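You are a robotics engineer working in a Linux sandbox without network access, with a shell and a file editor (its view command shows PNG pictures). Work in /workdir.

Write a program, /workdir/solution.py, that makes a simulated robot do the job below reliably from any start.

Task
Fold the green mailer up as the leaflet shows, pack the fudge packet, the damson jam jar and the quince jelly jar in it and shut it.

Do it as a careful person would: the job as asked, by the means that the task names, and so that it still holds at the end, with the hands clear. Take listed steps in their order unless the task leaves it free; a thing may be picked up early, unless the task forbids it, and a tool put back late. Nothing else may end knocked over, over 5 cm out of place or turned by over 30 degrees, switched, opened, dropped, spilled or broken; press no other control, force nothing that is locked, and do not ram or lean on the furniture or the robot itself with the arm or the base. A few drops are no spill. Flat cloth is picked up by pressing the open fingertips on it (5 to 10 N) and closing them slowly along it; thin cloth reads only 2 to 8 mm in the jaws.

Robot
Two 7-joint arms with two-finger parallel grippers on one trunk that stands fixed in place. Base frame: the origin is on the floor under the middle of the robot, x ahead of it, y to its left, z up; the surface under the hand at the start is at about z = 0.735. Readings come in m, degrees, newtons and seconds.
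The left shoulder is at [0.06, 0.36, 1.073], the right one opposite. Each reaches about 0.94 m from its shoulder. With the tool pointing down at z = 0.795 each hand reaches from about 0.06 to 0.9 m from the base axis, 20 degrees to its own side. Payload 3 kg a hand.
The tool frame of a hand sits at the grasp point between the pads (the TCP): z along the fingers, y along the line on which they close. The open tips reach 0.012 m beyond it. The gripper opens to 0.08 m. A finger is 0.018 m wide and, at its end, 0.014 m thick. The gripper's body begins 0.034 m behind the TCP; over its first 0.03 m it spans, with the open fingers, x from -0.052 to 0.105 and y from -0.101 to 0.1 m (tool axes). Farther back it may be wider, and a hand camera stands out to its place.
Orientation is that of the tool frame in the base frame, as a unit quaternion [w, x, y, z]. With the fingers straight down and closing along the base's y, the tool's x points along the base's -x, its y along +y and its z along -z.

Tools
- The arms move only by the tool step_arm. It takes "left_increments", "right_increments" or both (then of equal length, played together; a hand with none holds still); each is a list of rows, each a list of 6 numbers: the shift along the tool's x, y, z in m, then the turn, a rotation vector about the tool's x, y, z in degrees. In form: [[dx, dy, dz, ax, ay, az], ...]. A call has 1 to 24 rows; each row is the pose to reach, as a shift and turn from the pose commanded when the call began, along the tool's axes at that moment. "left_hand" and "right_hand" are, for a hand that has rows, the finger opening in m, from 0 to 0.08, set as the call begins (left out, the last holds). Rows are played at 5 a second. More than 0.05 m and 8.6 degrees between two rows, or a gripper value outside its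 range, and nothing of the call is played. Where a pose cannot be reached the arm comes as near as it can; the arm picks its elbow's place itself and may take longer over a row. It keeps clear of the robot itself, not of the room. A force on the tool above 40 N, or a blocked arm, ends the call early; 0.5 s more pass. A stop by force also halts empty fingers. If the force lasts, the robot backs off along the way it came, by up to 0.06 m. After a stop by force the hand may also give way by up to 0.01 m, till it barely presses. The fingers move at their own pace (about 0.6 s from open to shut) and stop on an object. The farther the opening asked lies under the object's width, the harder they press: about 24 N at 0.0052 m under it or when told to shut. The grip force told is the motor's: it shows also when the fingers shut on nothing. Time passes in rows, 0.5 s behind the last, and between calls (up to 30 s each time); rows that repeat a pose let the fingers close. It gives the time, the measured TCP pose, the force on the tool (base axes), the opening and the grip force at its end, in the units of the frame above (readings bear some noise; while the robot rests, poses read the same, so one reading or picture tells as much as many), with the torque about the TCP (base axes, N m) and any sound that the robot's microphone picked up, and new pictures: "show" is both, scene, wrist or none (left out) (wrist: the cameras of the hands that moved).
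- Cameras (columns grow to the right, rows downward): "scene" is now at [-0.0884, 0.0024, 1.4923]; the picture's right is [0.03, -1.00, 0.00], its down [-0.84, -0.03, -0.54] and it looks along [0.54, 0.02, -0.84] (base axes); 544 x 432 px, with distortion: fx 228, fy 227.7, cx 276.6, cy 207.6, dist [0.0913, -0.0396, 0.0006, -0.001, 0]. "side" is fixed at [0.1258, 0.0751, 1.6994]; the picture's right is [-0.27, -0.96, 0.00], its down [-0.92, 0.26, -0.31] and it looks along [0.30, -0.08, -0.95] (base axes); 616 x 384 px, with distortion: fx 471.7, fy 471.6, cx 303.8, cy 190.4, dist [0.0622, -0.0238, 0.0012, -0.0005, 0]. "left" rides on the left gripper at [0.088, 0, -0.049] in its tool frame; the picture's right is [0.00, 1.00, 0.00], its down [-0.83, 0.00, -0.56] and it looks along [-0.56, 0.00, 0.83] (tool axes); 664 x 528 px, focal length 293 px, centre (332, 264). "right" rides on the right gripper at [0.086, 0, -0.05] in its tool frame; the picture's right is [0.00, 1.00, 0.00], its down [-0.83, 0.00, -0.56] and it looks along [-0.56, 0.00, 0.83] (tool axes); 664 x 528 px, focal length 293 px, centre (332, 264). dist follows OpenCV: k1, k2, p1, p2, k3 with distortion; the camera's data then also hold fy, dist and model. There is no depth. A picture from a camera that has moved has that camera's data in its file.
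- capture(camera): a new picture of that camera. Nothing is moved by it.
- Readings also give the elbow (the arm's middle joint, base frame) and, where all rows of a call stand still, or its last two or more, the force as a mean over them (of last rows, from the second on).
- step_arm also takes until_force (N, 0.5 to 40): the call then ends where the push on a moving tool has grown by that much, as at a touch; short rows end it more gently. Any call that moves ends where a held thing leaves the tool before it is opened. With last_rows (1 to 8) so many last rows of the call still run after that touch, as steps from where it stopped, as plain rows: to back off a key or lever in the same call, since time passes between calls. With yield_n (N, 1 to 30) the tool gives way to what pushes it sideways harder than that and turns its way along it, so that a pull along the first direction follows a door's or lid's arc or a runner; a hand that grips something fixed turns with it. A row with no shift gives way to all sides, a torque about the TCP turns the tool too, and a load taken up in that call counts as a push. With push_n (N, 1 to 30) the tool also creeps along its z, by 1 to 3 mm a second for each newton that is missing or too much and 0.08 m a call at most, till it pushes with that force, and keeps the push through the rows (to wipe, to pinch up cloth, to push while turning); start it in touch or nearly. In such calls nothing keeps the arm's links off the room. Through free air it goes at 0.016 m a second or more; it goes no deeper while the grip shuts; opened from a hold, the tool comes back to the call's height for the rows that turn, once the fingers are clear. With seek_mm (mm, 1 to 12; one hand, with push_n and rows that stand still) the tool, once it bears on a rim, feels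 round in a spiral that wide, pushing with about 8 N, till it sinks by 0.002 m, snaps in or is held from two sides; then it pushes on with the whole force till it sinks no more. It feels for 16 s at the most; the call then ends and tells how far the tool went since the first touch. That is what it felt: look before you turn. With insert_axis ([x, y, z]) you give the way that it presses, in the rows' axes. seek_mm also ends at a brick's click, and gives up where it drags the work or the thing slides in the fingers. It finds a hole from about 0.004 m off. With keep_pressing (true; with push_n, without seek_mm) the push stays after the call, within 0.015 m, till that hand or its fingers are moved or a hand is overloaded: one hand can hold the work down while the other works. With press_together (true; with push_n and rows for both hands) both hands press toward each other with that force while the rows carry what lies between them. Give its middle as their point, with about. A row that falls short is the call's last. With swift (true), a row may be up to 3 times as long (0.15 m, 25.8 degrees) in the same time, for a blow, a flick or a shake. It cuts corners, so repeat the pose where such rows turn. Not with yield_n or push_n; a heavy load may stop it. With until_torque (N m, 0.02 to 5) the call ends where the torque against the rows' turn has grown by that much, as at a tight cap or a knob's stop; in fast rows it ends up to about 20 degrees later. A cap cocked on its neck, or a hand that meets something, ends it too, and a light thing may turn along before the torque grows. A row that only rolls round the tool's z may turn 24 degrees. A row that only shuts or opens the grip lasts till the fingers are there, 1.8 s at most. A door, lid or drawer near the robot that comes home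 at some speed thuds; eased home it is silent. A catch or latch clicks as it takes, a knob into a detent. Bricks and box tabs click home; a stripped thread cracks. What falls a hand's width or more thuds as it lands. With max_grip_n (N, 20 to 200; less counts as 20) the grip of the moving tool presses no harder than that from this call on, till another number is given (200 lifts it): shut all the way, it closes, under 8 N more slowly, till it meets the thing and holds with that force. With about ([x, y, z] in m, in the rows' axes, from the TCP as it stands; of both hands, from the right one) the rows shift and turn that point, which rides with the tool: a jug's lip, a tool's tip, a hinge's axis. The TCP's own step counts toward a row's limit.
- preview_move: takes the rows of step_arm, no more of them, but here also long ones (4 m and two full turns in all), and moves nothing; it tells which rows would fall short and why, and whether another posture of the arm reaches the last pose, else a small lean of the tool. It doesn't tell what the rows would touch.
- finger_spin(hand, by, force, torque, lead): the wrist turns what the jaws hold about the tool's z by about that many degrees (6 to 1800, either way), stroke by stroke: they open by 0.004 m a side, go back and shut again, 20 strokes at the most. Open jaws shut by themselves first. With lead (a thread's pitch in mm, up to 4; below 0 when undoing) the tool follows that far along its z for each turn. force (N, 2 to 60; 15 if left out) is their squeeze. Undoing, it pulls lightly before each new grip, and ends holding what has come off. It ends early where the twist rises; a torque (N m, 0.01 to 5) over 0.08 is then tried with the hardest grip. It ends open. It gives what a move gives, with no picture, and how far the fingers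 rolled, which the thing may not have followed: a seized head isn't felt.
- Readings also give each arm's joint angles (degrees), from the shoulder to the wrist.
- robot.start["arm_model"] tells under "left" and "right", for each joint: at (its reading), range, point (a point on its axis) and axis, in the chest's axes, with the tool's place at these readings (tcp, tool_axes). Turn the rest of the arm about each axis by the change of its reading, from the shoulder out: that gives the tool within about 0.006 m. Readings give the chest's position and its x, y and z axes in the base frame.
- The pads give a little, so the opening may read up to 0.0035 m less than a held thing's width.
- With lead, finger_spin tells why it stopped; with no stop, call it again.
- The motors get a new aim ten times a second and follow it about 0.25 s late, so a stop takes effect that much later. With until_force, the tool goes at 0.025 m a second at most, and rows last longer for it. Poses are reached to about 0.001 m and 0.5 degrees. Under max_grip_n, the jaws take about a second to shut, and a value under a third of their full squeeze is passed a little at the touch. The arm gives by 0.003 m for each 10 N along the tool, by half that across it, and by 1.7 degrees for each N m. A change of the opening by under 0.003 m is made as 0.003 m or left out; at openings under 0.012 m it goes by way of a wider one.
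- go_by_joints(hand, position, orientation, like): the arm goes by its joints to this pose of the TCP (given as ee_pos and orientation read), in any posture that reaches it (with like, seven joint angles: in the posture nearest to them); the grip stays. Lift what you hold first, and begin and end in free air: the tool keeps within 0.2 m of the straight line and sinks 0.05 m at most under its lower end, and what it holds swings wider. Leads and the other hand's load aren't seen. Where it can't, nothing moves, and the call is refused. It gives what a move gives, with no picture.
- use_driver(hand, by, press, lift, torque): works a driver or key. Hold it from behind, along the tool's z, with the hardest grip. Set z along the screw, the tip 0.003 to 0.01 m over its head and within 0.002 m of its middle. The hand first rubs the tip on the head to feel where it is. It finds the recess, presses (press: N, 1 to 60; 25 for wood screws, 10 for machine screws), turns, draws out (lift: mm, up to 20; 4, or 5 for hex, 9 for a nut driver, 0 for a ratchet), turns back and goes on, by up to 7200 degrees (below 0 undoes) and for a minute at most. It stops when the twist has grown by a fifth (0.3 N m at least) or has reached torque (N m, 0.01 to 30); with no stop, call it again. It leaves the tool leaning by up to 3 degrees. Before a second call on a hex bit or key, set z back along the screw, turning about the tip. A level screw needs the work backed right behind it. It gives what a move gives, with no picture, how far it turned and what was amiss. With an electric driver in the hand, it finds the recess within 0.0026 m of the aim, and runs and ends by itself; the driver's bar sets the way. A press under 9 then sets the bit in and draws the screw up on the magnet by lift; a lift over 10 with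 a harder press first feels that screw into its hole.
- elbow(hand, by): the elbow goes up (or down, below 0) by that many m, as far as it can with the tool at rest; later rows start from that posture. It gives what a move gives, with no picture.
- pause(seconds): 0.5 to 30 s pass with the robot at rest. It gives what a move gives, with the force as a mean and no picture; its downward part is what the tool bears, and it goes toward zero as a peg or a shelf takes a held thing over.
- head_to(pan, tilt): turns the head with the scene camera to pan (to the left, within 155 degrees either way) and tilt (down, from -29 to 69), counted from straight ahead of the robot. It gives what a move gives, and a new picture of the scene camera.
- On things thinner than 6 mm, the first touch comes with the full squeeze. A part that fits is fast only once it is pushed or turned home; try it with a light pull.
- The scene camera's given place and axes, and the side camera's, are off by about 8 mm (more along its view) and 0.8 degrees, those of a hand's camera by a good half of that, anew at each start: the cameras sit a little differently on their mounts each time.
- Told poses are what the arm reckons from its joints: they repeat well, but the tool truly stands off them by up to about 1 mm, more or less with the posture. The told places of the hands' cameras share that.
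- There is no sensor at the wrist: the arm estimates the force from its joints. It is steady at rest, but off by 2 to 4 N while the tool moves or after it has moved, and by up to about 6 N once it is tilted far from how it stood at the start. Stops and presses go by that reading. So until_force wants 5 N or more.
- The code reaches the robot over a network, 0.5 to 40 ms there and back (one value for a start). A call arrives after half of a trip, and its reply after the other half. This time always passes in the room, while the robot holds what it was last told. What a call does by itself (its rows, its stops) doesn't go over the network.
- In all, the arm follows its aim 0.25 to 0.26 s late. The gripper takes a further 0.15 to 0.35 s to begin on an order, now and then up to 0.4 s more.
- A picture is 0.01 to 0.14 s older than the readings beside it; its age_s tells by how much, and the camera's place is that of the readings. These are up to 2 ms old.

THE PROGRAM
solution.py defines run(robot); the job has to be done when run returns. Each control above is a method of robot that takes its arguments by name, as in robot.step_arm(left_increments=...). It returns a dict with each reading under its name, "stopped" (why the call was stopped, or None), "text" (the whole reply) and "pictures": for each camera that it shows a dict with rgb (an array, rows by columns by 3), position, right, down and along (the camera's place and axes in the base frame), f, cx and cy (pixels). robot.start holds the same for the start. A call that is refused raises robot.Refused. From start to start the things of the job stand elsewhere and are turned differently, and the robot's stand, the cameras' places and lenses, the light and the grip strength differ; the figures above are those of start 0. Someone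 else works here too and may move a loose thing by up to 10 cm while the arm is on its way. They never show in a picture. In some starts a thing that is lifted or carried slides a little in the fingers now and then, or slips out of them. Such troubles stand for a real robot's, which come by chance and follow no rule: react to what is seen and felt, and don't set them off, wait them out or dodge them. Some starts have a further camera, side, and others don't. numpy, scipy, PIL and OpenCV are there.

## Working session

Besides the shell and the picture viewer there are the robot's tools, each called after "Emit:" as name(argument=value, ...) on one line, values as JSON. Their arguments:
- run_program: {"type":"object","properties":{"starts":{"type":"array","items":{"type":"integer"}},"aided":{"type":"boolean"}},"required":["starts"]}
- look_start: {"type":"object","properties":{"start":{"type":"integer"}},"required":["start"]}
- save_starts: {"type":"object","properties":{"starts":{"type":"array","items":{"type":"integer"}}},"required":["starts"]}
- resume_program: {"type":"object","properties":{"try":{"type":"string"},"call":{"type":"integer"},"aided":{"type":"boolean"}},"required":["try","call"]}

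Start 0 reads:
time: 0.0
left_ee_pos: [0.5014, 0.2572, 1.0086]
left_orientation: [-0.001, 0.0, 1.0, 0.0]
left_wrist_force: [0.0, 0.0, 0.0]
left_moment: [0.0, 0.0, 0.0]
left_opening: 0.08
left_grip_force: 0.1
left_joint angles: [6.7, -11.5, 6.4, 141.4, 1.7, 50.2, 11.8]
left_elbow: [0.0761, 0.3489, 1.399]
right_ee_pos: [0.5827, -0.1485, 1.0515]
right_orientation: [0.0, 0.0, 1.0, 0.001]
right_wrist_force: [0.0, 0.0, 0.0]
right_moment: [0.0, 0.0, 0.0]
right_opening: 0.08
right_grip_force: 0.1
right_joint angles: [17.2, 3.8, 4.9, 116.8, -0.3, 59.4, 22.2]
right_elbow: [0.1561, -0.3231, 1.383]
chest position: [-0.0001, 0.0001, 1.073]
chest axes: [[1.0, 0.0004, 0.0], [-0.0004, 1.0, 0.0], [0.0, 0.0, 1.0]]
head pan, tilt: [1.9, 57.0]
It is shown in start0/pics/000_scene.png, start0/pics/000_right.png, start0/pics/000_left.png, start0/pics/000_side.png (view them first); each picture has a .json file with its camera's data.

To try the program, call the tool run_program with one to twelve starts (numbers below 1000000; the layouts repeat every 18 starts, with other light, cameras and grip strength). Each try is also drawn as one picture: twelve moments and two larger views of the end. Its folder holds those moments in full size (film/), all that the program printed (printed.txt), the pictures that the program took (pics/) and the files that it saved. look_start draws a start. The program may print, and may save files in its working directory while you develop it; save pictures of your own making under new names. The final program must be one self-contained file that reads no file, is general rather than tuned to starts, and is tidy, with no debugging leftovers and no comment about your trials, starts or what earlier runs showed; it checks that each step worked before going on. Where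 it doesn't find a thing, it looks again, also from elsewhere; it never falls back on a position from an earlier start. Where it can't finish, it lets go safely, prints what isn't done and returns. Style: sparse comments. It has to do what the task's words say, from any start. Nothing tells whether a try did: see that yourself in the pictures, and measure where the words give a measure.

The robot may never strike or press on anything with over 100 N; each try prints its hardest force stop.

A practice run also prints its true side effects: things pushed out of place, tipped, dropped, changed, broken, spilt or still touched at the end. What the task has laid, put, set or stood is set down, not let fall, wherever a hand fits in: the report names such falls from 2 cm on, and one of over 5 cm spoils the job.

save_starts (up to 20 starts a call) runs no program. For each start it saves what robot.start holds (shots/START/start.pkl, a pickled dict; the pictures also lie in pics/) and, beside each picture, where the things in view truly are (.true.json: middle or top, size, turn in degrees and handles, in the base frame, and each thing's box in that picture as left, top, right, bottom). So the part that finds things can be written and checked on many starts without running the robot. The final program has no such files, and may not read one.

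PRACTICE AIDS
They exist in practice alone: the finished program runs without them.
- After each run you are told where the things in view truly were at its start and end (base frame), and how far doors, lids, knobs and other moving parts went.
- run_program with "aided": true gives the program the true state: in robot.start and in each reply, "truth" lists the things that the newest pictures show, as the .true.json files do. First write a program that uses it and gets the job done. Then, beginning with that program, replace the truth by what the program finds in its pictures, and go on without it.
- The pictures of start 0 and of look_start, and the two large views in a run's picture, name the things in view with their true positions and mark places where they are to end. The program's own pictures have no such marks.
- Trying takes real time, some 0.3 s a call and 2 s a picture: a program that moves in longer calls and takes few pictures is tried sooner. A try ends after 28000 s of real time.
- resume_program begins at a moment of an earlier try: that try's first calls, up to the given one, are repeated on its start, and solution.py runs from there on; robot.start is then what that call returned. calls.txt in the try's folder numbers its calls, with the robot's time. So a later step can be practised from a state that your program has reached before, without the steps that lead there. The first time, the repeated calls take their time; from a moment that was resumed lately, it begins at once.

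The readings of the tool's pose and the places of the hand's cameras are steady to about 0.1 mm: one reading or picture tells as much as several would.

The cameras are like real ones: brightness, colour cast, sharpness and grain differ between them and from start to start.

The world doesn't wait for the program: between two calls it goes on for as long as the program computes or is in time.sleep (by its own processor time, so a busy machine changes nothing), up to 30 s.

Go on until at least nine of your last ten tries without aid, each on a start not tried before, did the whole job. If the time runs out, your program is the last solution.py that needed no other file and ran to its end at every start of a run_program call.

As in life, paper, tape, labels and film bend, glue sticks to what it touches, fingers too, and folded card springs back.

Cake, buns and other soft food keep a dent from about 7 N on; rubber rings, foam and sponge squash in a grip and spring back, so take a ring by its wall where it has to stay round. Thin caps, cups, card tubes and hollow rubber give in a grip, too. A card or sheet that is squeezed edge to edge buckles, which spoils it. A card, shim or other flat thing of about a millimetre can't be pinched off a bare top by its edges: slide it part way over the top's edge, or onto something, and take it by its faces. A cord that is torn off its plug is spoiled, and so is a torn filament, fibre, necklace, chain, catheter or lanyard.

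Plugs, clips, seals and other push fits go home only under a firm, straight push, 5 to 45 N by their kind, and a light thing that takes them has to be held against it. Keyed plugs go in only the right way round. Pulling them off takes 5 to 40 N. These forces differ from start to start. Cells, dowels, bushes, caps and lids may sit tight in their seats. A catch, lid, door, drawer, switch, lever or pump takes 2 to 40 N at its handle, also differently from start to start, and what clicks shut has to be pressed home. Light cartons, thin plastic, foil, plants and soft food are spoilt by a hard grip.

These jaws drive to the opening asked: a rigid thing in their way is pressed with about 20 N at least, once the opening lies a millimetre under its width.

```bash
cd /workdir; ls -laR . | head -50; cat start0/pics/*.json; nproc; free -g; python3 -V
```

```text
.:
total 16
drwxr-xr-x  4 agent agent 4096 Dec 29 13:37 .
drwxr-xr-x 22 root  root  4096 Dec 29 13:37 ..
drwxr-xr-x  2 agent agent 4096 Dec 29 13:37 pics
drwxr-xr-x  3 agent agent 4096 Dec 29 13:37 start0

./pics:
total 8
drwxr-xr-x 2 agent agent 4096 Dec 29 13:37 .
drwxr-xr-x 4 agent agent 4096 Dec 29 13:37 ..

./start0:
total 12
drwxr-xr-x 3 agent agent 4096 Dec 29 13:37 .
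drwxr-xr-x 4 agent agent 4096 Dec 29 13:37 ..
drwxr-xr-x 2 agent agent 4096 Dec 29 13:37 pics

./start0/pics:
total 1552
drwxr-xr-x 2 agent agent   4096 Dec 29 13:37 .
drwxr-xr-x 3 agent agent   4096 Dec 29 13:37 ..
-rw-r--r-- 1 agent agent    191 Jan  1  1970 000_left.json
-rw-r--r-- 1 agent agent 435655 Jan  1  1970 000_left.png
-rw-r--r-- 1 agent agent    195 Jan  1  1970 000_right.json
-rw-r--r-- 1 agent agent 424529 Jan  1  1970 000_right.png
-rw-r--r-- 1 agent agent    276 Jan  1  1970 000_scene.json
-rw-r--r-- 1 agent agent 363901 Jan  1  1970 000_scene.png
-rw-r--r-- 1 agent agent    277 Jan  1  1970 000_side.json
-rw-r--r-- 1 agent agent 334822 Jan  1  1970 000_side.png
{"position": [0.4139, 0.2567, 1.0582], "right": [0.0012, 1.0, 0.0008], "down": [0.8274, -0.0014, 0.5617], "along": [0.5617, 0.0, -0.8274], "f": 292.7, "cx": 332.0, "cy": 264.0, "age_s": 0.13}{"position": [0.4964, -0.1484, 1.1015], "right": [-0.0003, 1.0, 0.0018], "down": [0.8265, -0.0007, 0.563], "along": [0.563, 0.0016, -0.8265], "f": 292.7, "cx": 332.0, "cy": 264.0, "age_s": 0.114}{"position": [-0.0884, 0.0024, 1.4923], "right": [0.0333, -0.9994, 0.0], "down": [-0.8384, -0.0279, -0.5443], "along": [0.544, 0.0181, -0.8389], "f": 228.0, "cx": 276.6, "cy": 207.6, "fy": 227.7, "dist": [0.0913, -0.0396, 0.0006, -0.001, 0], "model": "radial", "age_s": 0.119}{"position": [0.1258, 0.0751, 1.6994], "right": [-0.2697, -0.9629, 0.0], "down": [-0.9151, 0.2563, -0.3113], "along": [0.2998, -0.084, -0.9503], "f": 471.7, "cx": 303.8, "cy": 190.4, "fy": 471.6, "dist": [0.0622, -0.0238, 0.0012, -0.0005, 0], "model": "radial", "age_s": 0.134}2
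               total        used        free      shared  buff/cache   available
Mem:               3           0           3           0           0           3
Swap:              0           0           0
Python 3.13.15
```

View /workdir/start0/pics/000_scene.png

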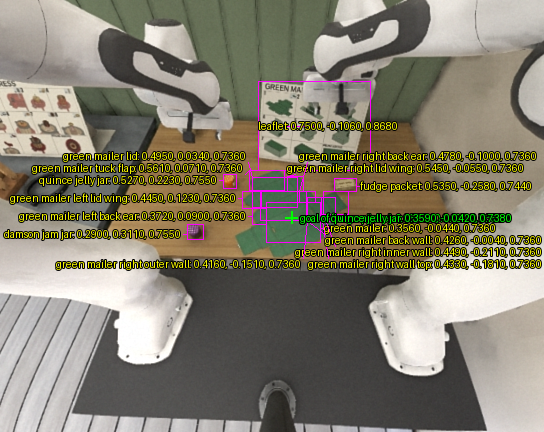

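View /workdir/start0/pics/000_side.png

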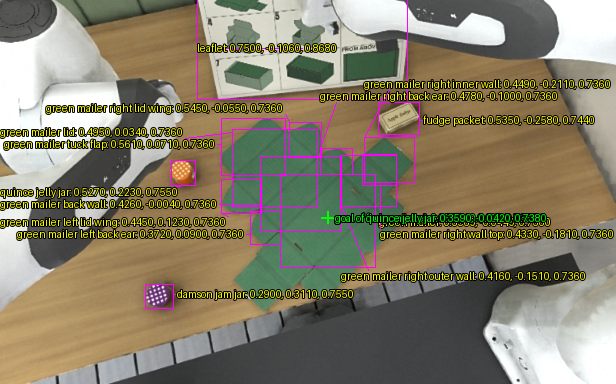

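View /workdir/start0/pics/000_left.png

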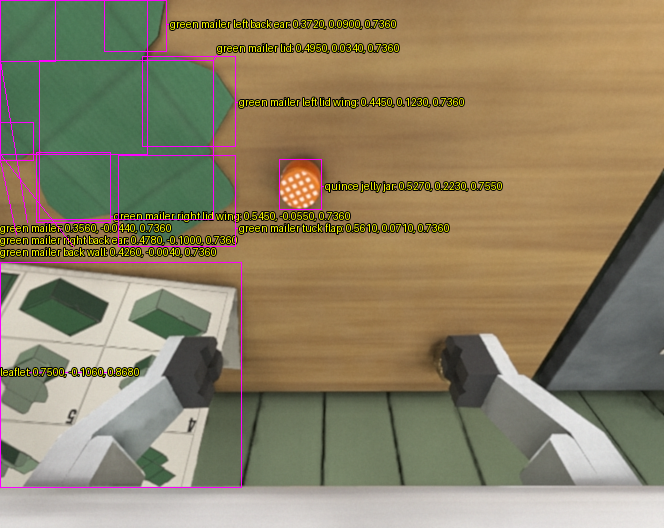

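View /workdir/start0/pics/000_right.png

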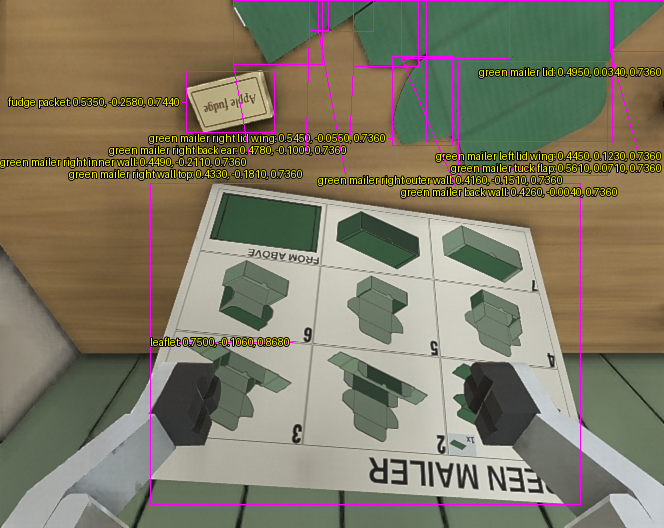

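Emit:
save_starts(starts=[0,1,2,3,4,5,6,7,8,9,10,11,12,13,14,15,16,17])

```text
shots/0: start.pkl, pics/000_scene.true.json, pics/000_right.true.json, pics/000_left.true.json, pics/000_side.true.json
shots/1: start.pkl, pics/000_scene.true.json, pics/000_right.true.json, pics/000_left.true.json, pics/000_side.true.json
shots/2: start.pkl, pics/000_scene.true.json, pics/000_right.true.json, pics/000_left.true.json, pics/000_side.true.json
shots/3: start.pkl, pics/000_scene.true.json, pics/000_right.true.json, pics/000_left.true.json, pics/000_side.true.json
shots/4: start.pkl, pics/000_scene.true.json, pics/000_right.true.json, pics/000_left.true.json, pics/000_side.true.json
shots/5: start.pkl, pics/000_scene.true.json, pics/000_right.true.json, pics/000_left.true.json, pics/000_side.true.json
shots/6: start.pkl, pics/000_scene.true.json, pics/000_right.true.json, pics/000_left.true.json, pics/000_side.true.json
shots/7: start.pkl, pics/000_scene.true.json, pics/000_right.true.json, pics/000_left.true.json, pics/000_side.true.json
shots/8: start.pkl, pics/000_scene.true.json, pics/000_right.true.json, pics/000_left.true.json, pics/000_side.true.json
shots/9: start.pkl, pics/000_scene.true.json, pics/000_right.true.json, pics/000_left.true.json, pics/000_side.true.json
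shots/10: start.pkl, pics/000_scene.true.json, pics/000_right.true.json, pics/000_left.true.json, pics/000_side.true.json
shots/11: start.pkl, pics/000_scene.true.json, pics/000_right.true.json, pics/000_left.true.json, pics/000_side.true.json
shots/12: start.pkl, pics/000_scene.true.json, pics/000_right.true.json, pics/000_left.true.json, pics/000_side.true.json
shots/13: start.pkl, pics/000_scene.true.json, pics/000_right.true.json, pics/000_left.true.json, pics/000_side.true.json
shots/14: start.pkl, pics/000_scene.true.json, pics/000_right.true.json, pics/000_left.true.json, pics/000_side.true.json
shots/15: start.pkl, pics/000_scene.true.json, pics/000_right.true.json, pics/000_left.true.json, pics/000_side.true.json
shots/16: start.pkl, pics/000_scene.true.json, pics/000_right.true.json, pics/000_left.true.json, pics/000_side.true.json
shots/17: start.pkl, pics/000_scene.true.json, pics/000_right.true.json, pics/000_left.true.json, pics/000_side.true.json
```

```bash
cd /workdir; ls shots/0 shots/0/pics; cat shots/0/pics/000_scene.true.json; echo; python3 -c "
import pickle
s=pickle.load(open('shots/0/start.pkl','rb'))
for k,v in s.items():
    if k=='pictures':
        for c,p in v.items(): print(c,{a:(b if a!='rgb' else b.shape) for a,b in p.items()})
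    else: print(k,repr(v))
"; pip list 2>/dev/null
```

```text
shots/0:
pics
start.pkl

shots/0/pics:
000_left.json
000_left.png
000_left.true.json
000_right.json
000_right.png
000_right.true.json
000_scene.json
000_scene.png
000_scene.true.json
000_side.json
000_side.png
000_side.true.json
{"time_s": 0.0, "things": [{"name": "green mailer", "centre": [0.356, -0.044, 0.736], "size": [0.181, 0.098, 0.003], "yaw": -61.0, "tilt": 0, "foot_top_z": [0.735, 0.738], "box": [266, 202, 320, 242]}, {"name": "fudge packet", "centre": [0.535, -0.258, 0.744], "size": [0.078, 0.042, 0.019], "yaw": -79.0, "tilt": 0, "foot_top_z": [0.735, 0.754], "box": [334, 178, 356, 191]}, {"name": "green mailer inside", "top": [0.359, -0.042, 0.738], "size": [0.137, 0.071], "yaw": -61.0}, {"name": "damson jam jar", "centre": [0.29, 0.311, 0.755], "size": [0.043, 0.043, 0.04], "yaw": 96.0, "tilt": 0, "foot_top_z": [0.735, 0.775], "box": [187, 224, 203, 239]}, {"name": "quince jelly jar", "centre": [0.527, 0.223, 0.755], "size": [0.043, 0.043, 0.04], "yaw": 25.0, "tilt": 0, "foot_top_z": [0.735, 0.775], "box": [223, 174, 236, 188]}, {"name": "leaflet", "centre": [0.75, -0.106, 0.868], "size": [0.42, 0.193, 0.265], "yaw": -99.0, "tilt": 0, "foot_top_z": [0.735, 1.0], "box": [258, 81, 370, 170]}, {"name": "green mailer left lid wing", "centre": [0.445, 0.123, 0.736], "handles": [[0.441, 0.148, 0.736]], "moves": "turns", "axis": [0.87, 0.49, 0.0], "pivot": [0.455, 0.103, 0.736], "now": 0.0, "shut_open": [90.0, 0.0], "box": [242, 191, 261, 208]}, {"name": "green mailer right lid wing", "centre": [0.545, -0.055, 0.736], "handles": [[0.564, -0.071, 0.736]], "moves": "turns", "axis": [-0.87, -0.49, 0.0], "pivot": [0.532, -0.036, 0.736], "now": 0.0, "shut_open": [90.0, 0.0], "box": [287, 176, 303, 191]}, {"name":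 "green mailer right back ear", "centre": [0.478, -0.1, 0.736], "handles": [[0.482, -0.115, 0.736]], "moves": "turns", "axis": [-0.87, -0.49, 0.0], "pivot": [0.47, -0.08, 0.736], "now": 0.0, "shut_open": [90.0, 0.0], "box": [299, 191, 315, 202]}, {"name": "green mailer tuck flap", "centre": [0.561, 0.071, 0.736], "handles": [[0.578, 0.081, 0.736]], "moves": "turns", "axis": [0.49, -0.87, 0.0], "pivot": [0.536, 0.057, 0.736], "now": -0.0, "shut_open": [90.0, 0.0], "box": [249, 170, 284, 190]}, {"name": "green mailer left back ear", "centre": [0.372, 0.09, 0.736], "handles": [[0.361, 0.102, 0.736]], "moves": "turns", "axis": [0.87, 0.49, 0.0], "pivot": [0.384, 0.072, 0.736], "now": 0.0, "shut_open": [90.0, 0.0], "box": [252, 208, 266, 224]}, {"name": "green mailer right inner wall", "centre": [0.449, -0.211, 0.736], "handles": [[0.461, -0.231, 0.736]], "moves": "turns", "axis": [-0.87, -0.49, 0.0], "pivot": [0.434, -0.184, 0.736], "now": -0.0, "shut_open": [90.0, 0.0], "box": [323, 191, 348, 214]}, {"name": "green mailer right wall top", "centre": [0.433, -0.181, 0.736], "moves": "turns", "axis": [-0.87, -0.49, 0.0], "pivot": [0.431, -0.178, 0.736], "now": -0.0, "shut_open": [90.0, 0.0], "box": [321, 197, 335, 214]}, {"name": "green mailer lid", "centre": [0.495, 0.034, 0.736], "moves": "turns", "axis": [0.49, -0.87, 0.0], "pivot": [0.454, 0.011, 0.736], "now": -0.0, "shut_open": [90.0, 0.0], "box": [252, 177, 297, 207]}, {"name": "green mailer right outer wall", "centre": [0.416, -0.151, 0.736], "moves": "turns", "axis": [-0.87, -0.49, 0.0], "pivot": [0.4, -0.123, 0.736], "now": -0.0, "shut_open": [90.0, 0.0], "box": [307, 197, 335, 221]}, {"name": "green mailer back wall", "centre": [0.426, -0.004, 0.736], "moves": "turns", "axis": [0.49, -0.87, 0.0], "pivot": [0.399, -0.02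, 0.736], "now": -0.0, "shut_open": [90.0, 0.0], "box": [260, 191, 306, 220]}]}
stopped None
text 'time: 0.0\nleft_ee_pos: [0.5014, 0.2572, 1.0086]\nleft_orientation: [-0.001, 0.0, 1.0, 0.0]\nleft_wrist_force: [0.0, 0.0, 0.0]\nleft_moment: [0.0, 0.0, 0.0]\nleft_opening: 0.08\nleft_grip_force: 0.1\nleft_joint angles: [6.7, -11.5, 6.4, 141.4, 1.7, 50.2, 11.8]\nleft_elbow: [0.0761, 0.3489, 1.399]\nright_ee_pos: [0.5827, -0.1485, 1.0515]\nright_orientation: [0.0, 0.0, 1.0, 0.001]\nright_wrist_force: [0.0, 0.0, 0.0]\nright_moment: [0.0, 0.0, 0.0]\nright_opening: 0.08\nright_grip_force: 0.1\nright_joint angles: [17.2, 3.8, 4.9, 116.8, -0.3, 59.4, 22.2]\nright_elbow: [0.1561, -0.3231, 1.383]\nchest position: [-0.0001, 0.0001, 1.073]\nchest axes: [[1.0, 0.0004, 0.0], [-0.0004, 1.0, 0.0], [0.0, 0.0, 1.0]]\nhead pan, tilt: [1.9, 57.0]'
time 0.0
left_ee_pos [0.5014, 0.2572, 1.0086]
left_orientation [-0.001, 0.0, 1.0, 0.0]
left_wrist_force [0.0, 0.0, 0.0]
left_moment [0.0, 0.0, 0.0]
left_opening 0.08
left_grip_force 0.1
left_joint angles [6.7, -11.5, 6.4, 141.4, 1.7, 50.2, 11.8]
left_elbow [0.0761, 0.3489, 1.399]
right_ee_pos [0.5827, -0.1485, 1.0515]
right_orientation [0.0, 0.0, 1.0, 0.001]
right_wrist_force [0.0, 0.0, 0.0]
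right_moment [0.0, 0.0, 0.0]
right_opening 0.08
right_grip_force 0.1
right_joint angles [17.2, 3.8, 4.9, 116.8, -0.3, 59.4, 22.2]
right_elbow [0.1561, -0.3231, 1.383]
chest position [-0.0001, 0.0001, 1.073]
chest axes [[1.0, 0.0004, 0.0], [-0.0004, 1.0, 0.0], [0.0, 0.0, 1.0]]
head pan, tilt [1.9, 57.0]
scene {'position': array([-0.0884,  0.0024,  1.4923]), 'right': array([ 0.0333, -0.9994,  0.    ]), 'down': array([-0.8384, -0.0279, -0.5443]), 'along': array([ 0.544 ,  0.0181, -0.8389]), 'f': 228.0, 'cx': 276.6, 'cy': 207.6, 'fy': 227.7, 'dist': array([ 0.0913, -0.0396,  0.0006, -0.001 ,  0.    ]), 'model': 'radial', 'age_s': 0.119, 'rgb': (432, 544, 3)}
right {'position': array([ 0.4964, -0.1484,  1.1015]), 'right': array([-3.0e-04,  1.0e+00,  1.8e-03]), 'down': array([ 8.265e-01, -7.000e-04,  5.630e-01]), 'along': array([ 0.563 ,  0.0016, -0.8265]), 'f': 292.7, 'cx': 332.0, 'cy': 264.0, 'age_s': 0.114, 'rgb': (528, 664, 3)}
left {'position': array([0.4139, 0.2567, 1.0582]), 'right': array([1.2e-03, 1.0e+00, 8.0e-04]), 'down': array([ 0.8274, -0.0014,  0.5617]), 'along': array([ 0.5617,  0.    , -0.8274]), 'f': 292.7, 'cx': 332.0, 'cy': 264.0, 'age_s': 0.13, 'rgb': (528, 664, 3)}
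side {'position': array([0.1258, 0.0751, 1.6994]), 'right': array([-0.2697, -0.9629,  0.    ]), 'down': array([-0.9151,  0.2563, -0.3113]), 'along': array([ 0.2998, -0.084 , -0.9503]), 'f': 471.7, 'cx': 303.8, 'cy': 190.4, 'fy': 471.6, 'dist': array([ 0.0622, -0.0238,  0.0012, -0.0005,  0.    ]), 'model': 'radial', 'age_s': 0.134, 'rgb': (384, 616, 3)}
arm_model {'left': {'at': [6.66, -11.5, 6.4, 141.36, 1.7, 50.16, 11.78], 'range': [[-164.0, 164.0], [-99.0, 99.0], [-164.0, 164.0], [6.0, 174.0], [-164.0, 164.0], [-33.0, 179.0], [-209.0, 119.0]], 'point': [[0.06, 0.36, 0.0], [0.06, 0.36, 0.0], [-0.0026, 0.3673, 0.3097], [0.0761, 0.3489, 0.326], [0.4157, 0.2751, 0.1428], [0.4157, 0.2751, 0.1428], [0.5016, 0.257, 0.0357]], 'axis': [[0.0, 0.0, -1.0], [0.1161, 0.9932, 0.0], [0.1981, -0.0231, -0.9799], [0.2238, 0.9744, 0.0222], [-0.7506, 0.1577, 0.6417], [0.2053, 0.9787, -0.0005], [0.0015, 0.0002, 1.0]], 'slides': [False, False, False, False, False, False, False], 'tcp': [0.5015, 0.257, -0.0643], 'tool_axes': [[-1.0, 0.0011, 0.0015], [0.0011, 1.0, -0.0002], [-0.0015, -0.0002, -1.0]]}, 'right': {'at': [17.18, 3.78, 4.91, 116.83, -0.32, 59.35, 22.23], 'range': [[-164.0, 164.0], [-99.0, 99.0], [-164.0, 164.0], [6.0, 174.0], [-164.0, 164.0], [-33.0, 179.0], [-209.0, 119.0]], 'point': [[0.06, -0.36, 0.0], [0.06, -0.36, 0.0], [0.0799, -0.3538, 0.3153], [0.1562, -0.3229, 0.3099], [0.5011, -0.1822, 0.1854], [0.5011, -0.1822, 0.1854], [0.5826, -0.1487, 0.0785]], 'axis': [[0.0, 0.0, 1.0], [-0.2954, 0.9554, 0.0], [0.0631, 0.0195, 0.9978], [-0.3759, 0.9266, 0.0057], [0.7965, 0.3263, -0.5091], [-0.3786, 0.9256, 0.0008], [0.0004, 0.001, -1.0]], 'slides': [False, False, False, False, False, False, False], 'tcp': [0.5827, -0.1486, -0.0215], 'tool_axes': [[-1.0, -0.0003, -0.0004], [-0.0003, 1.0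, 0.001], [0.0004, 0.001, -1.0]]}}
```

```bash
cd /workdir; python3 -c "
import numpy, scipy, cv2, PIL; print(numpy.__version__, scipy.__version__, cv2.__version__, PIL.__version__)
try:
    import matplotlib; print('mpl')
except Exception as e: print(e)
try:
    import mujoco; print('mj')
except Exception as e: print(e)
"
python3 - <<'E'
import json,glob,pickle
for s in range(18):
    th={}
    for f in glob.glob(f'shots/{s}/pics/*.true.json'):
        for t in json.load(open(f))['things']: th[t['name']]=t
    st=pickle.load(open(f'shots/{s}/start.pkl','rb'))
    print(s,list(st['pictures']),st['left_ee_pos'],st['right_ee_pos'],st['chest position'],st['head pan, tilt'])
    for n,t in th.items():
        if 'size' in t: print('   ',n,t.get('centre',t.get('top')),t['size'],t['yaw'])
E
```

```text
2.3.5 1.16.1 4.12.0 12.3.0
No module named 'matplotlib'
mj
0 ['scene', 'right', 'left', 'side'] [0.5014, 0.2572, 1.0086] [0.5827, -0.1485, 1.0515] [-0.0001, 0.0001, 1.073] [1.9, 57.0]
    green mailer [0.356, -0.044, 0.736] [0.181, 0.098, 0.003] -61.0
    fudge packet [0.535, -0.258, 0.744] [0.078, 0.042, 0.019] -79.0
    green mailer inside [0.359, -0.042, 0.738] [0.137, 0.071] -61.0
    damson jam jar [0.29, 0.311, 0.755] [0.043, 0.043, 0.04] 96.0
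    quince jelly jar [0.527, 0.223, 0.755] [0.043, 0.043, 0.04] 25.0
    leaflet [0.75, -0.106, 0.868] [0.42, 0.193, 0.265] -99.0
1 ['scene', 'right', 'left', 'side'] [0.5524, 0.2529, 1.0391] [0.6042, -0.1641, 1.0511] [-0.0001, 0.0, 1.073] [-1.5, 53.3]
    green mailer [0.423, 0.028, 0.736] [0.181, 0.098, 0.003] -27.0
    fudge packet [0.382, -0.292, 0.744] [0.078, 0.042, 0.019] 75.0
    green mailer inside [0.425, 0.032, 0.738] [0.137, 0.071] -27.0
    damson jam jar [0.384, 0.289, 0.755] [0.043, 0.043, 0.04] 81.0
    quince jelly jar [0.621, 0.231, 0.755] [0.043, 0.043, 0.04] 76.0
    leaflet [0.771, 0.111, 0.868] [0.42, 0.193, 0.265] -94.0
2 ['scene', 'right', 'left', 'side'] [0.4699, 0.211, 1.0155] [0.4996, -0.1919, 1.0441] [0.0001, 0.0, 1.0729] [2.7, 53.1]
    green mailer [0.464, -0.002, 0.736] [0.181, 0.098, 0.003] -85.0
    fudge packet [0.624, -0.192, 0.744] [0.078, 0.042, 0.019] -12.0
    green mailer inside [0.468, -0.002, 0.738] [0.137, 0.071] -85.0
    damson jam jar [0.586, 0.19, 0.755] [0.043, 0.043, 0.04] -38.0
    quince jelly jar [0.36, 0.197, 0.755] [0.043, 0.043, 0.04] 64.0
3 ['scene', 'right', 'left', 'side'] [0.4557, 0.3604, 1.075] [0.6069, -0.0279, 0.9701] [0.0001, 0.0, 1.0732] [6.9, 49.4]
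    green mailer [0.577, 0.192, 0.736] [0.181, 0.098, 0.003] -150.0
    fudge packet [0.508, -0.2, 0.744] [0.078, 0.042, 0.019] -143.0
    green mailer inside [0.579, 0.188, 0.738] [0.137, 0.071] -150.0
    damson jam jar [0.594, 0.442, 0.755] [0.043, 0.043, 0.04] 93.0
    quince jelly jar [0.45, 0.423, 0.755] [0.043, 0.043, 0.04] 147.0
4 ['scene', 'right', 'left', 'side'] [0.6067, 0.3435, 1.0153] [0.4064, -0.0596, 1.0477] [-0.0, 0.0001, 1.073] [2.8, 54.0]
    green mailer [0.458, 0.042, 0.736] [0.181, 0.098, 0.003] 40.0
    fudge packet [0.344, -0.242, 0.744] [0.078, 0.042, 0.019] 117.0
    green mailer inside [0.455, 0.046, 0.738] [0.137, 0.071] 40.0
    damson jam jar [0.414, 0.286, 0.755] [0.043, 0.043, 0.04] -87.0
    quince jelly jar [0.563, 0.285, 0.755] [0.043, 0.043, 0.04] -8.0
5 ['scene', 'right', 'left', 'side'] [0.4881, 0.3553, 1.0536] [0.5106, -0.0839, 1.0163] [0.0001, -0.0002, 1.0732] [14.8, 58.6]
    green mailer [0.445, 0.077, 0.736] [0.181, 0.098, 0.003] 137.0
    fudge packet [0.32, -0.264, 0.744] [0.078, 0.042, 0.019] 107.0
    green mailer inside [0.443, 0.074, 0.738] [0.137, 0.071] 137.0
    damson jam jar [0.309, 0.464, 0.755] [0.043, 0.043, 0.04] 128.0
    quince jelly jar [0.446, 0.378, 0.755] [0.043, 0.043, 0.04] -121.0
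6 ['scene', 'right', 'left', 'side'] [0.4498, 0.2742, 1.068] [0.527, -0.2126, 1.0769] [-0.0001, 0.0, 1.0729] [-0.6, 52.7]
    green mailer [0.438, 0.028, 0.736] [0.181, 0.098, 0.003] -96.0
    fudge packet [0.539, -0.376, 0.744] [0.078, 0.042, 0.019] 52.0
    green mailer inside [0.442, 0.027, 0.738] [0.137, 0.071] -96.0
    damson jam jar [0.504, 0.373, 0.755] [0.043, 0.043, 0.04] 26.0
    quince jelly jar [0.562, 0.22, 0.755] [0.043, 0.043, 0.04] -138.0
7 ['scene', 'right', 'left', 'side'] [0.4801, 0.3949, 0.9964] [0.6722, -0.134, 0.9959] [-0.0, -0.0001, 1.073] [5.4, 52.5]
    green mailer [0.478, 0.077, 0.736] [0.181, 0.098, 0.003] -85.0
    fudge packet [0.514, -0.33, 0.744] [0.078, 0.042, 0.019] -1.0
    green mailer inside [0.482, 0.078, 0.738] [0.137, 0.071] -85.0
    damson jam jar [0.391, 0.252, 0.755] [0.043, 0.043, 0.04] -52.0
    quince jelly jar [0.541, 0.461, 0.755] [0.043, 0.043, 0.04] -59.0
    leaflet [0.889, 0.055, 0.868] [0.42, 0.193, 0.265] -89.0
8 ['scene', 'right', 'left', 'side'] [0.4579, 0.3025, 0.987] [0.6807, -0.0487, 1.0664] [0.0001, -0.0, 1.073] [8.9, 50.0]
    green mailer [0.502, 0.127, 0.736] [0.181, 0.098, 0.003] 132.0
    fudge packet [0.625, -0.184, 0.744] [0.078, 0.042, 0.019] -25.0
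    green mailer inside [0.499, 0.124, 0.738] [0.137, 0.071] 132.0
    damson jam jar [0.442, 0.38, 0.755] [0.043, 0.043, 0.04] 124.0
    quince jelly jar [0.629, 0.329, 0.755] [0.043, 0.043, 0.04] 92.0
    leaflet [0.908, -0.037, 0.868] [0.42, 0.193, 0.265] -88.0
9 ['scene', 'right', 'left', 'side'] [0.4643, 0.4845, 1.0533] [0.4829, -0.0432, 1.0397] [-0.0001, -0.0001, 1.0731] [7.7, 55.3]
    green mailer [0.445, 0.136, 0.736] [0.181, 0.098, 0.003] 106.0
    fudge packet [0.4, -0.346, 0.744] [0.078, 0.042, 0.019] -40.0
    green mailer inside [0.441, 0.135, 0.738] [0.137, 0.071] 106.0
    damson jam jar [0.469, 0.361, 0.755] [0.043, 0.043, 0.04] -94.0
    quince jelly jar [0.351, 0.423, 0.755] [0.043, 0.043, 0.04] -51.0
    leaflet [0.78, 0.038, 0.868] [0.42, 0.193, 0.265] -102.0
10 ['scene', 'right', 'left', 'side'] [0.4721, 0.3244, 1.0568] [0.4088, -0.0375, 1.0581] [0.0001, -0.0001, 1.073] [3.2, 55.8]
    green mailer [0.458, 0.021, 0.736] [0.181, 0.098, 0.003] 76.0
    fudge packet [0.352, -0.235, 0.744] [0.078, 0.042, 0.019] -80.0
    green mailer inside [0.454, 0.022, 0.738] [0.137, 0.071] 76.0
    damson jam jar [0.339, 0.285, 0.755] [0.043, 0.043, 0.04] -125.0
    quince jelly jar [0.351, 0.407, 0.755] [0.043, 0.043, 0.04] -57.0
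11 ['scene', 'right', 'left', 'side'] [0.5557, 0.4246, 1.0678] [0.538, -0.0309, 0.9894] [0.0001, 0.0001, 1.0729] [2.9, 56.1]
    green mailer [0.423, 0.112, 0.736] [0.181, 0.098, 0.003] -99.0
    fudge packet [0.505, -0.324, 0.744] [0.078, 0.042, 0.019] -52.0
    green mailer inside [0.427, 0.111, 0.738] [0.137, 0.071] -99.0
    damson jam jar [0.315, 0.378, 0.755] [0.043, 0.043, 0.04] 64.0
    quince jelly jar [0.512, 0.354, 0.755] [0.043, 0.043, 0.04] 160.0
    leaflet [0.792, 0.13, 0.868] [0.42, 0.193, 0.265] -92.0
12 ['scene', 'right', 'left', 'side'] [0.4511, 0.3141, 1.0047] [0.5254, -0.1854, 1.0249] [-0.0001, -0.0001, 1.073] [13.9, 39.7]
    green mailer [0.546, 0.035, 0.736] [0.181, 0.098, 0.003] 119.0
    fudge packet [0.486, -0.326, 0.744] [0.078, 0.042, 0.019] 70.0
    green mailer inside [0.543, 0.033, 0.738] [0.137, 0.071] 119.0
    damson jam jar [0.48, 0.433, 0.755] [0.043, 0.043, 0.04] -137.0
    quince jelly jar [0.571, 0.271, 0.755] [0.043, 0.043, 0.04] 5.0
13 ['scene', 'right', 'left', 'side'] [0.4986, 0.2646, 0.9854] [0.5273, -0.1924, 0.9949] [0.0002, -0.0002, 1.0729] [0.3, 51.2]
    green mailer [0.506, -0.042, 0.736] [0.181, 0.098, 0.003] 88.0
    fudge packet [0.384, -0.267, 0.744] [0.078, 0.042, 0.019] -131.0
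    green mailer inside [0.502, -0.042, 0.738] [0.137, 0.071] 88.0
    damson jam jar [0.414, 0.221, 0.755] [0.043, 0.043, 0.04] -154.0
    quince jelly jar [0.655, 0.285, 0.755] [0.043, 0.043, 0.04] -75.0
14 ['scene', 'right', 'left', 'side'] [0.4739, 0.392, 0.986] [0.5325, -0.059, 0.9784] [-0.0, -0.0, 1.073] [13.4, 55.1]
    green mailer [0.446, 0.063, 0.736] [0.181, 0.098, 0.003] 109.0
    fudge packet [0.436, -0.173, 0.744] [0.078, 0.042, 0.019] 37.0
    green mailer inside [0.443, 0.061, 0.738] [0.137, 0.071] 109.0
    damson jam jar [0.301, 0.231, 0.755] [0.043, 0.043, 0.04] 134.0
    quince jelly jar [0.355, 0.364, 0.755] [0.043, 0.043, 0.04] 63.0
15 ['scene', 'right', 'left', 'side'] [0.4008, 0.3368, 0.9903] [0.6331, -0.0097, 1.0678] [0.0001, -0.0001, 1.073] [9.9, 47.8]
    green mailer [0.531, 0.182, 0.736] [0.181, 0.098, 0.003] -79.0
    fudge packet [0.539, -0.218, 0.744] [0.078, 0.042, 0.019] 15.0
    green mailer inside [0.535, 0.182, 0.738] [0.137, 0.071] -79.0
    damson jam jar [0.704, 0.391, 0.755] [0.043, 0.043, 0.04] -158.0
    quince jelly jar [0.403, 0.358, 0.755] [0.043, 0.043, 0.04] 46.0
16 ['scene', 'right', 'left', 'side'] [0.5885, 0.3511, 0.973] [0.5798, -0.164, 1.0721] [-0.0001, -0.0001, 1.073] [14.9, 63.3]
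    green mailer [0.442, 0.046, 0.736] [0.181, 0.098, 0.003] -92.0
    fudge packet [0.611, -0.258, 0.744] [0.078, 0.042, 0.019] 2.0
    green mailer inside [0.446, 0.046, 0.738] [0.137, 0.071] -92.0
    damson jam jar [0.311, 0.272, 0.755] [0.043, 0.043, 0.04] -125.0
    quince jelly jar [0.504, 0.318, 0.755] [0.043, 0.043, 0.04] 134.0
    jute twine ball [0.875, 0.46, 0.765] [0.076, 0.076, 0.06] -90.0
17 ['scene', 'right', 'left', 'side'] [0.4854, 0.2083, 1.0709] [0.4961, -0.1326, 1.0716] [0.0, 0.0001, 1.0731] [5.7, 55.8]
    green mailer [0.43, -0.011, 0.736] [0.181, 0.098, 0.003] 144.0
    fudge packet [0.54, -0.231, 0.744] [0.078, 0.042, 0.019] 41.0
    green mailer inside [0.428, -0.014, 0.738] [0.137, 0.071] 144.0
    damson jam jar [0.357, 0.265, 0.755] [0.043, 0.043, 0.04] -58.0
    quince jelly jar [0.308, 0.168, 0.755] [0.043, 0.043, 0.04] -4.0
```

```bash
cd /workdir; python3 - <<'E'
import pickle,cv2,numpy as np
ims=[]
for s in range(18):
    st=pickle.load(open(f'shots/{s}/start.pkl','rb'))
    im=st['pictures']['scene']['rgb'][...,::-1]
    ims.append(cv2.resize(im,(544,432)))
for k in range(2):
    g=np.vstack([np.hstack(ims[k*9+r*3:k*9+r*3+3]) for r in range(3)])
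    cv2.imwrite(f'/tmp/m{k}.png',g)
st=pickle.load(open(f'shots/0/start.pkl','rb'))
im=st['pictures']['right']['rgb'][...,::-1]
cv2.imwrite('/tmp/leaf.png',cv2.resize(im[170:510,140:600][::-1,::-1],None,fx=3,fy=3,interpolation=cv2.INTER_CUBIC))
im=st['pictures']['side']['rgb'][...,::-1]
cv2.imwrite('/tmp/side.png',cv2.resize(im[80:330,130:450],None,fx=4,fy=4,interpolation=cv2.INTER_CUBIC))
E
```

```text
(no output)
```

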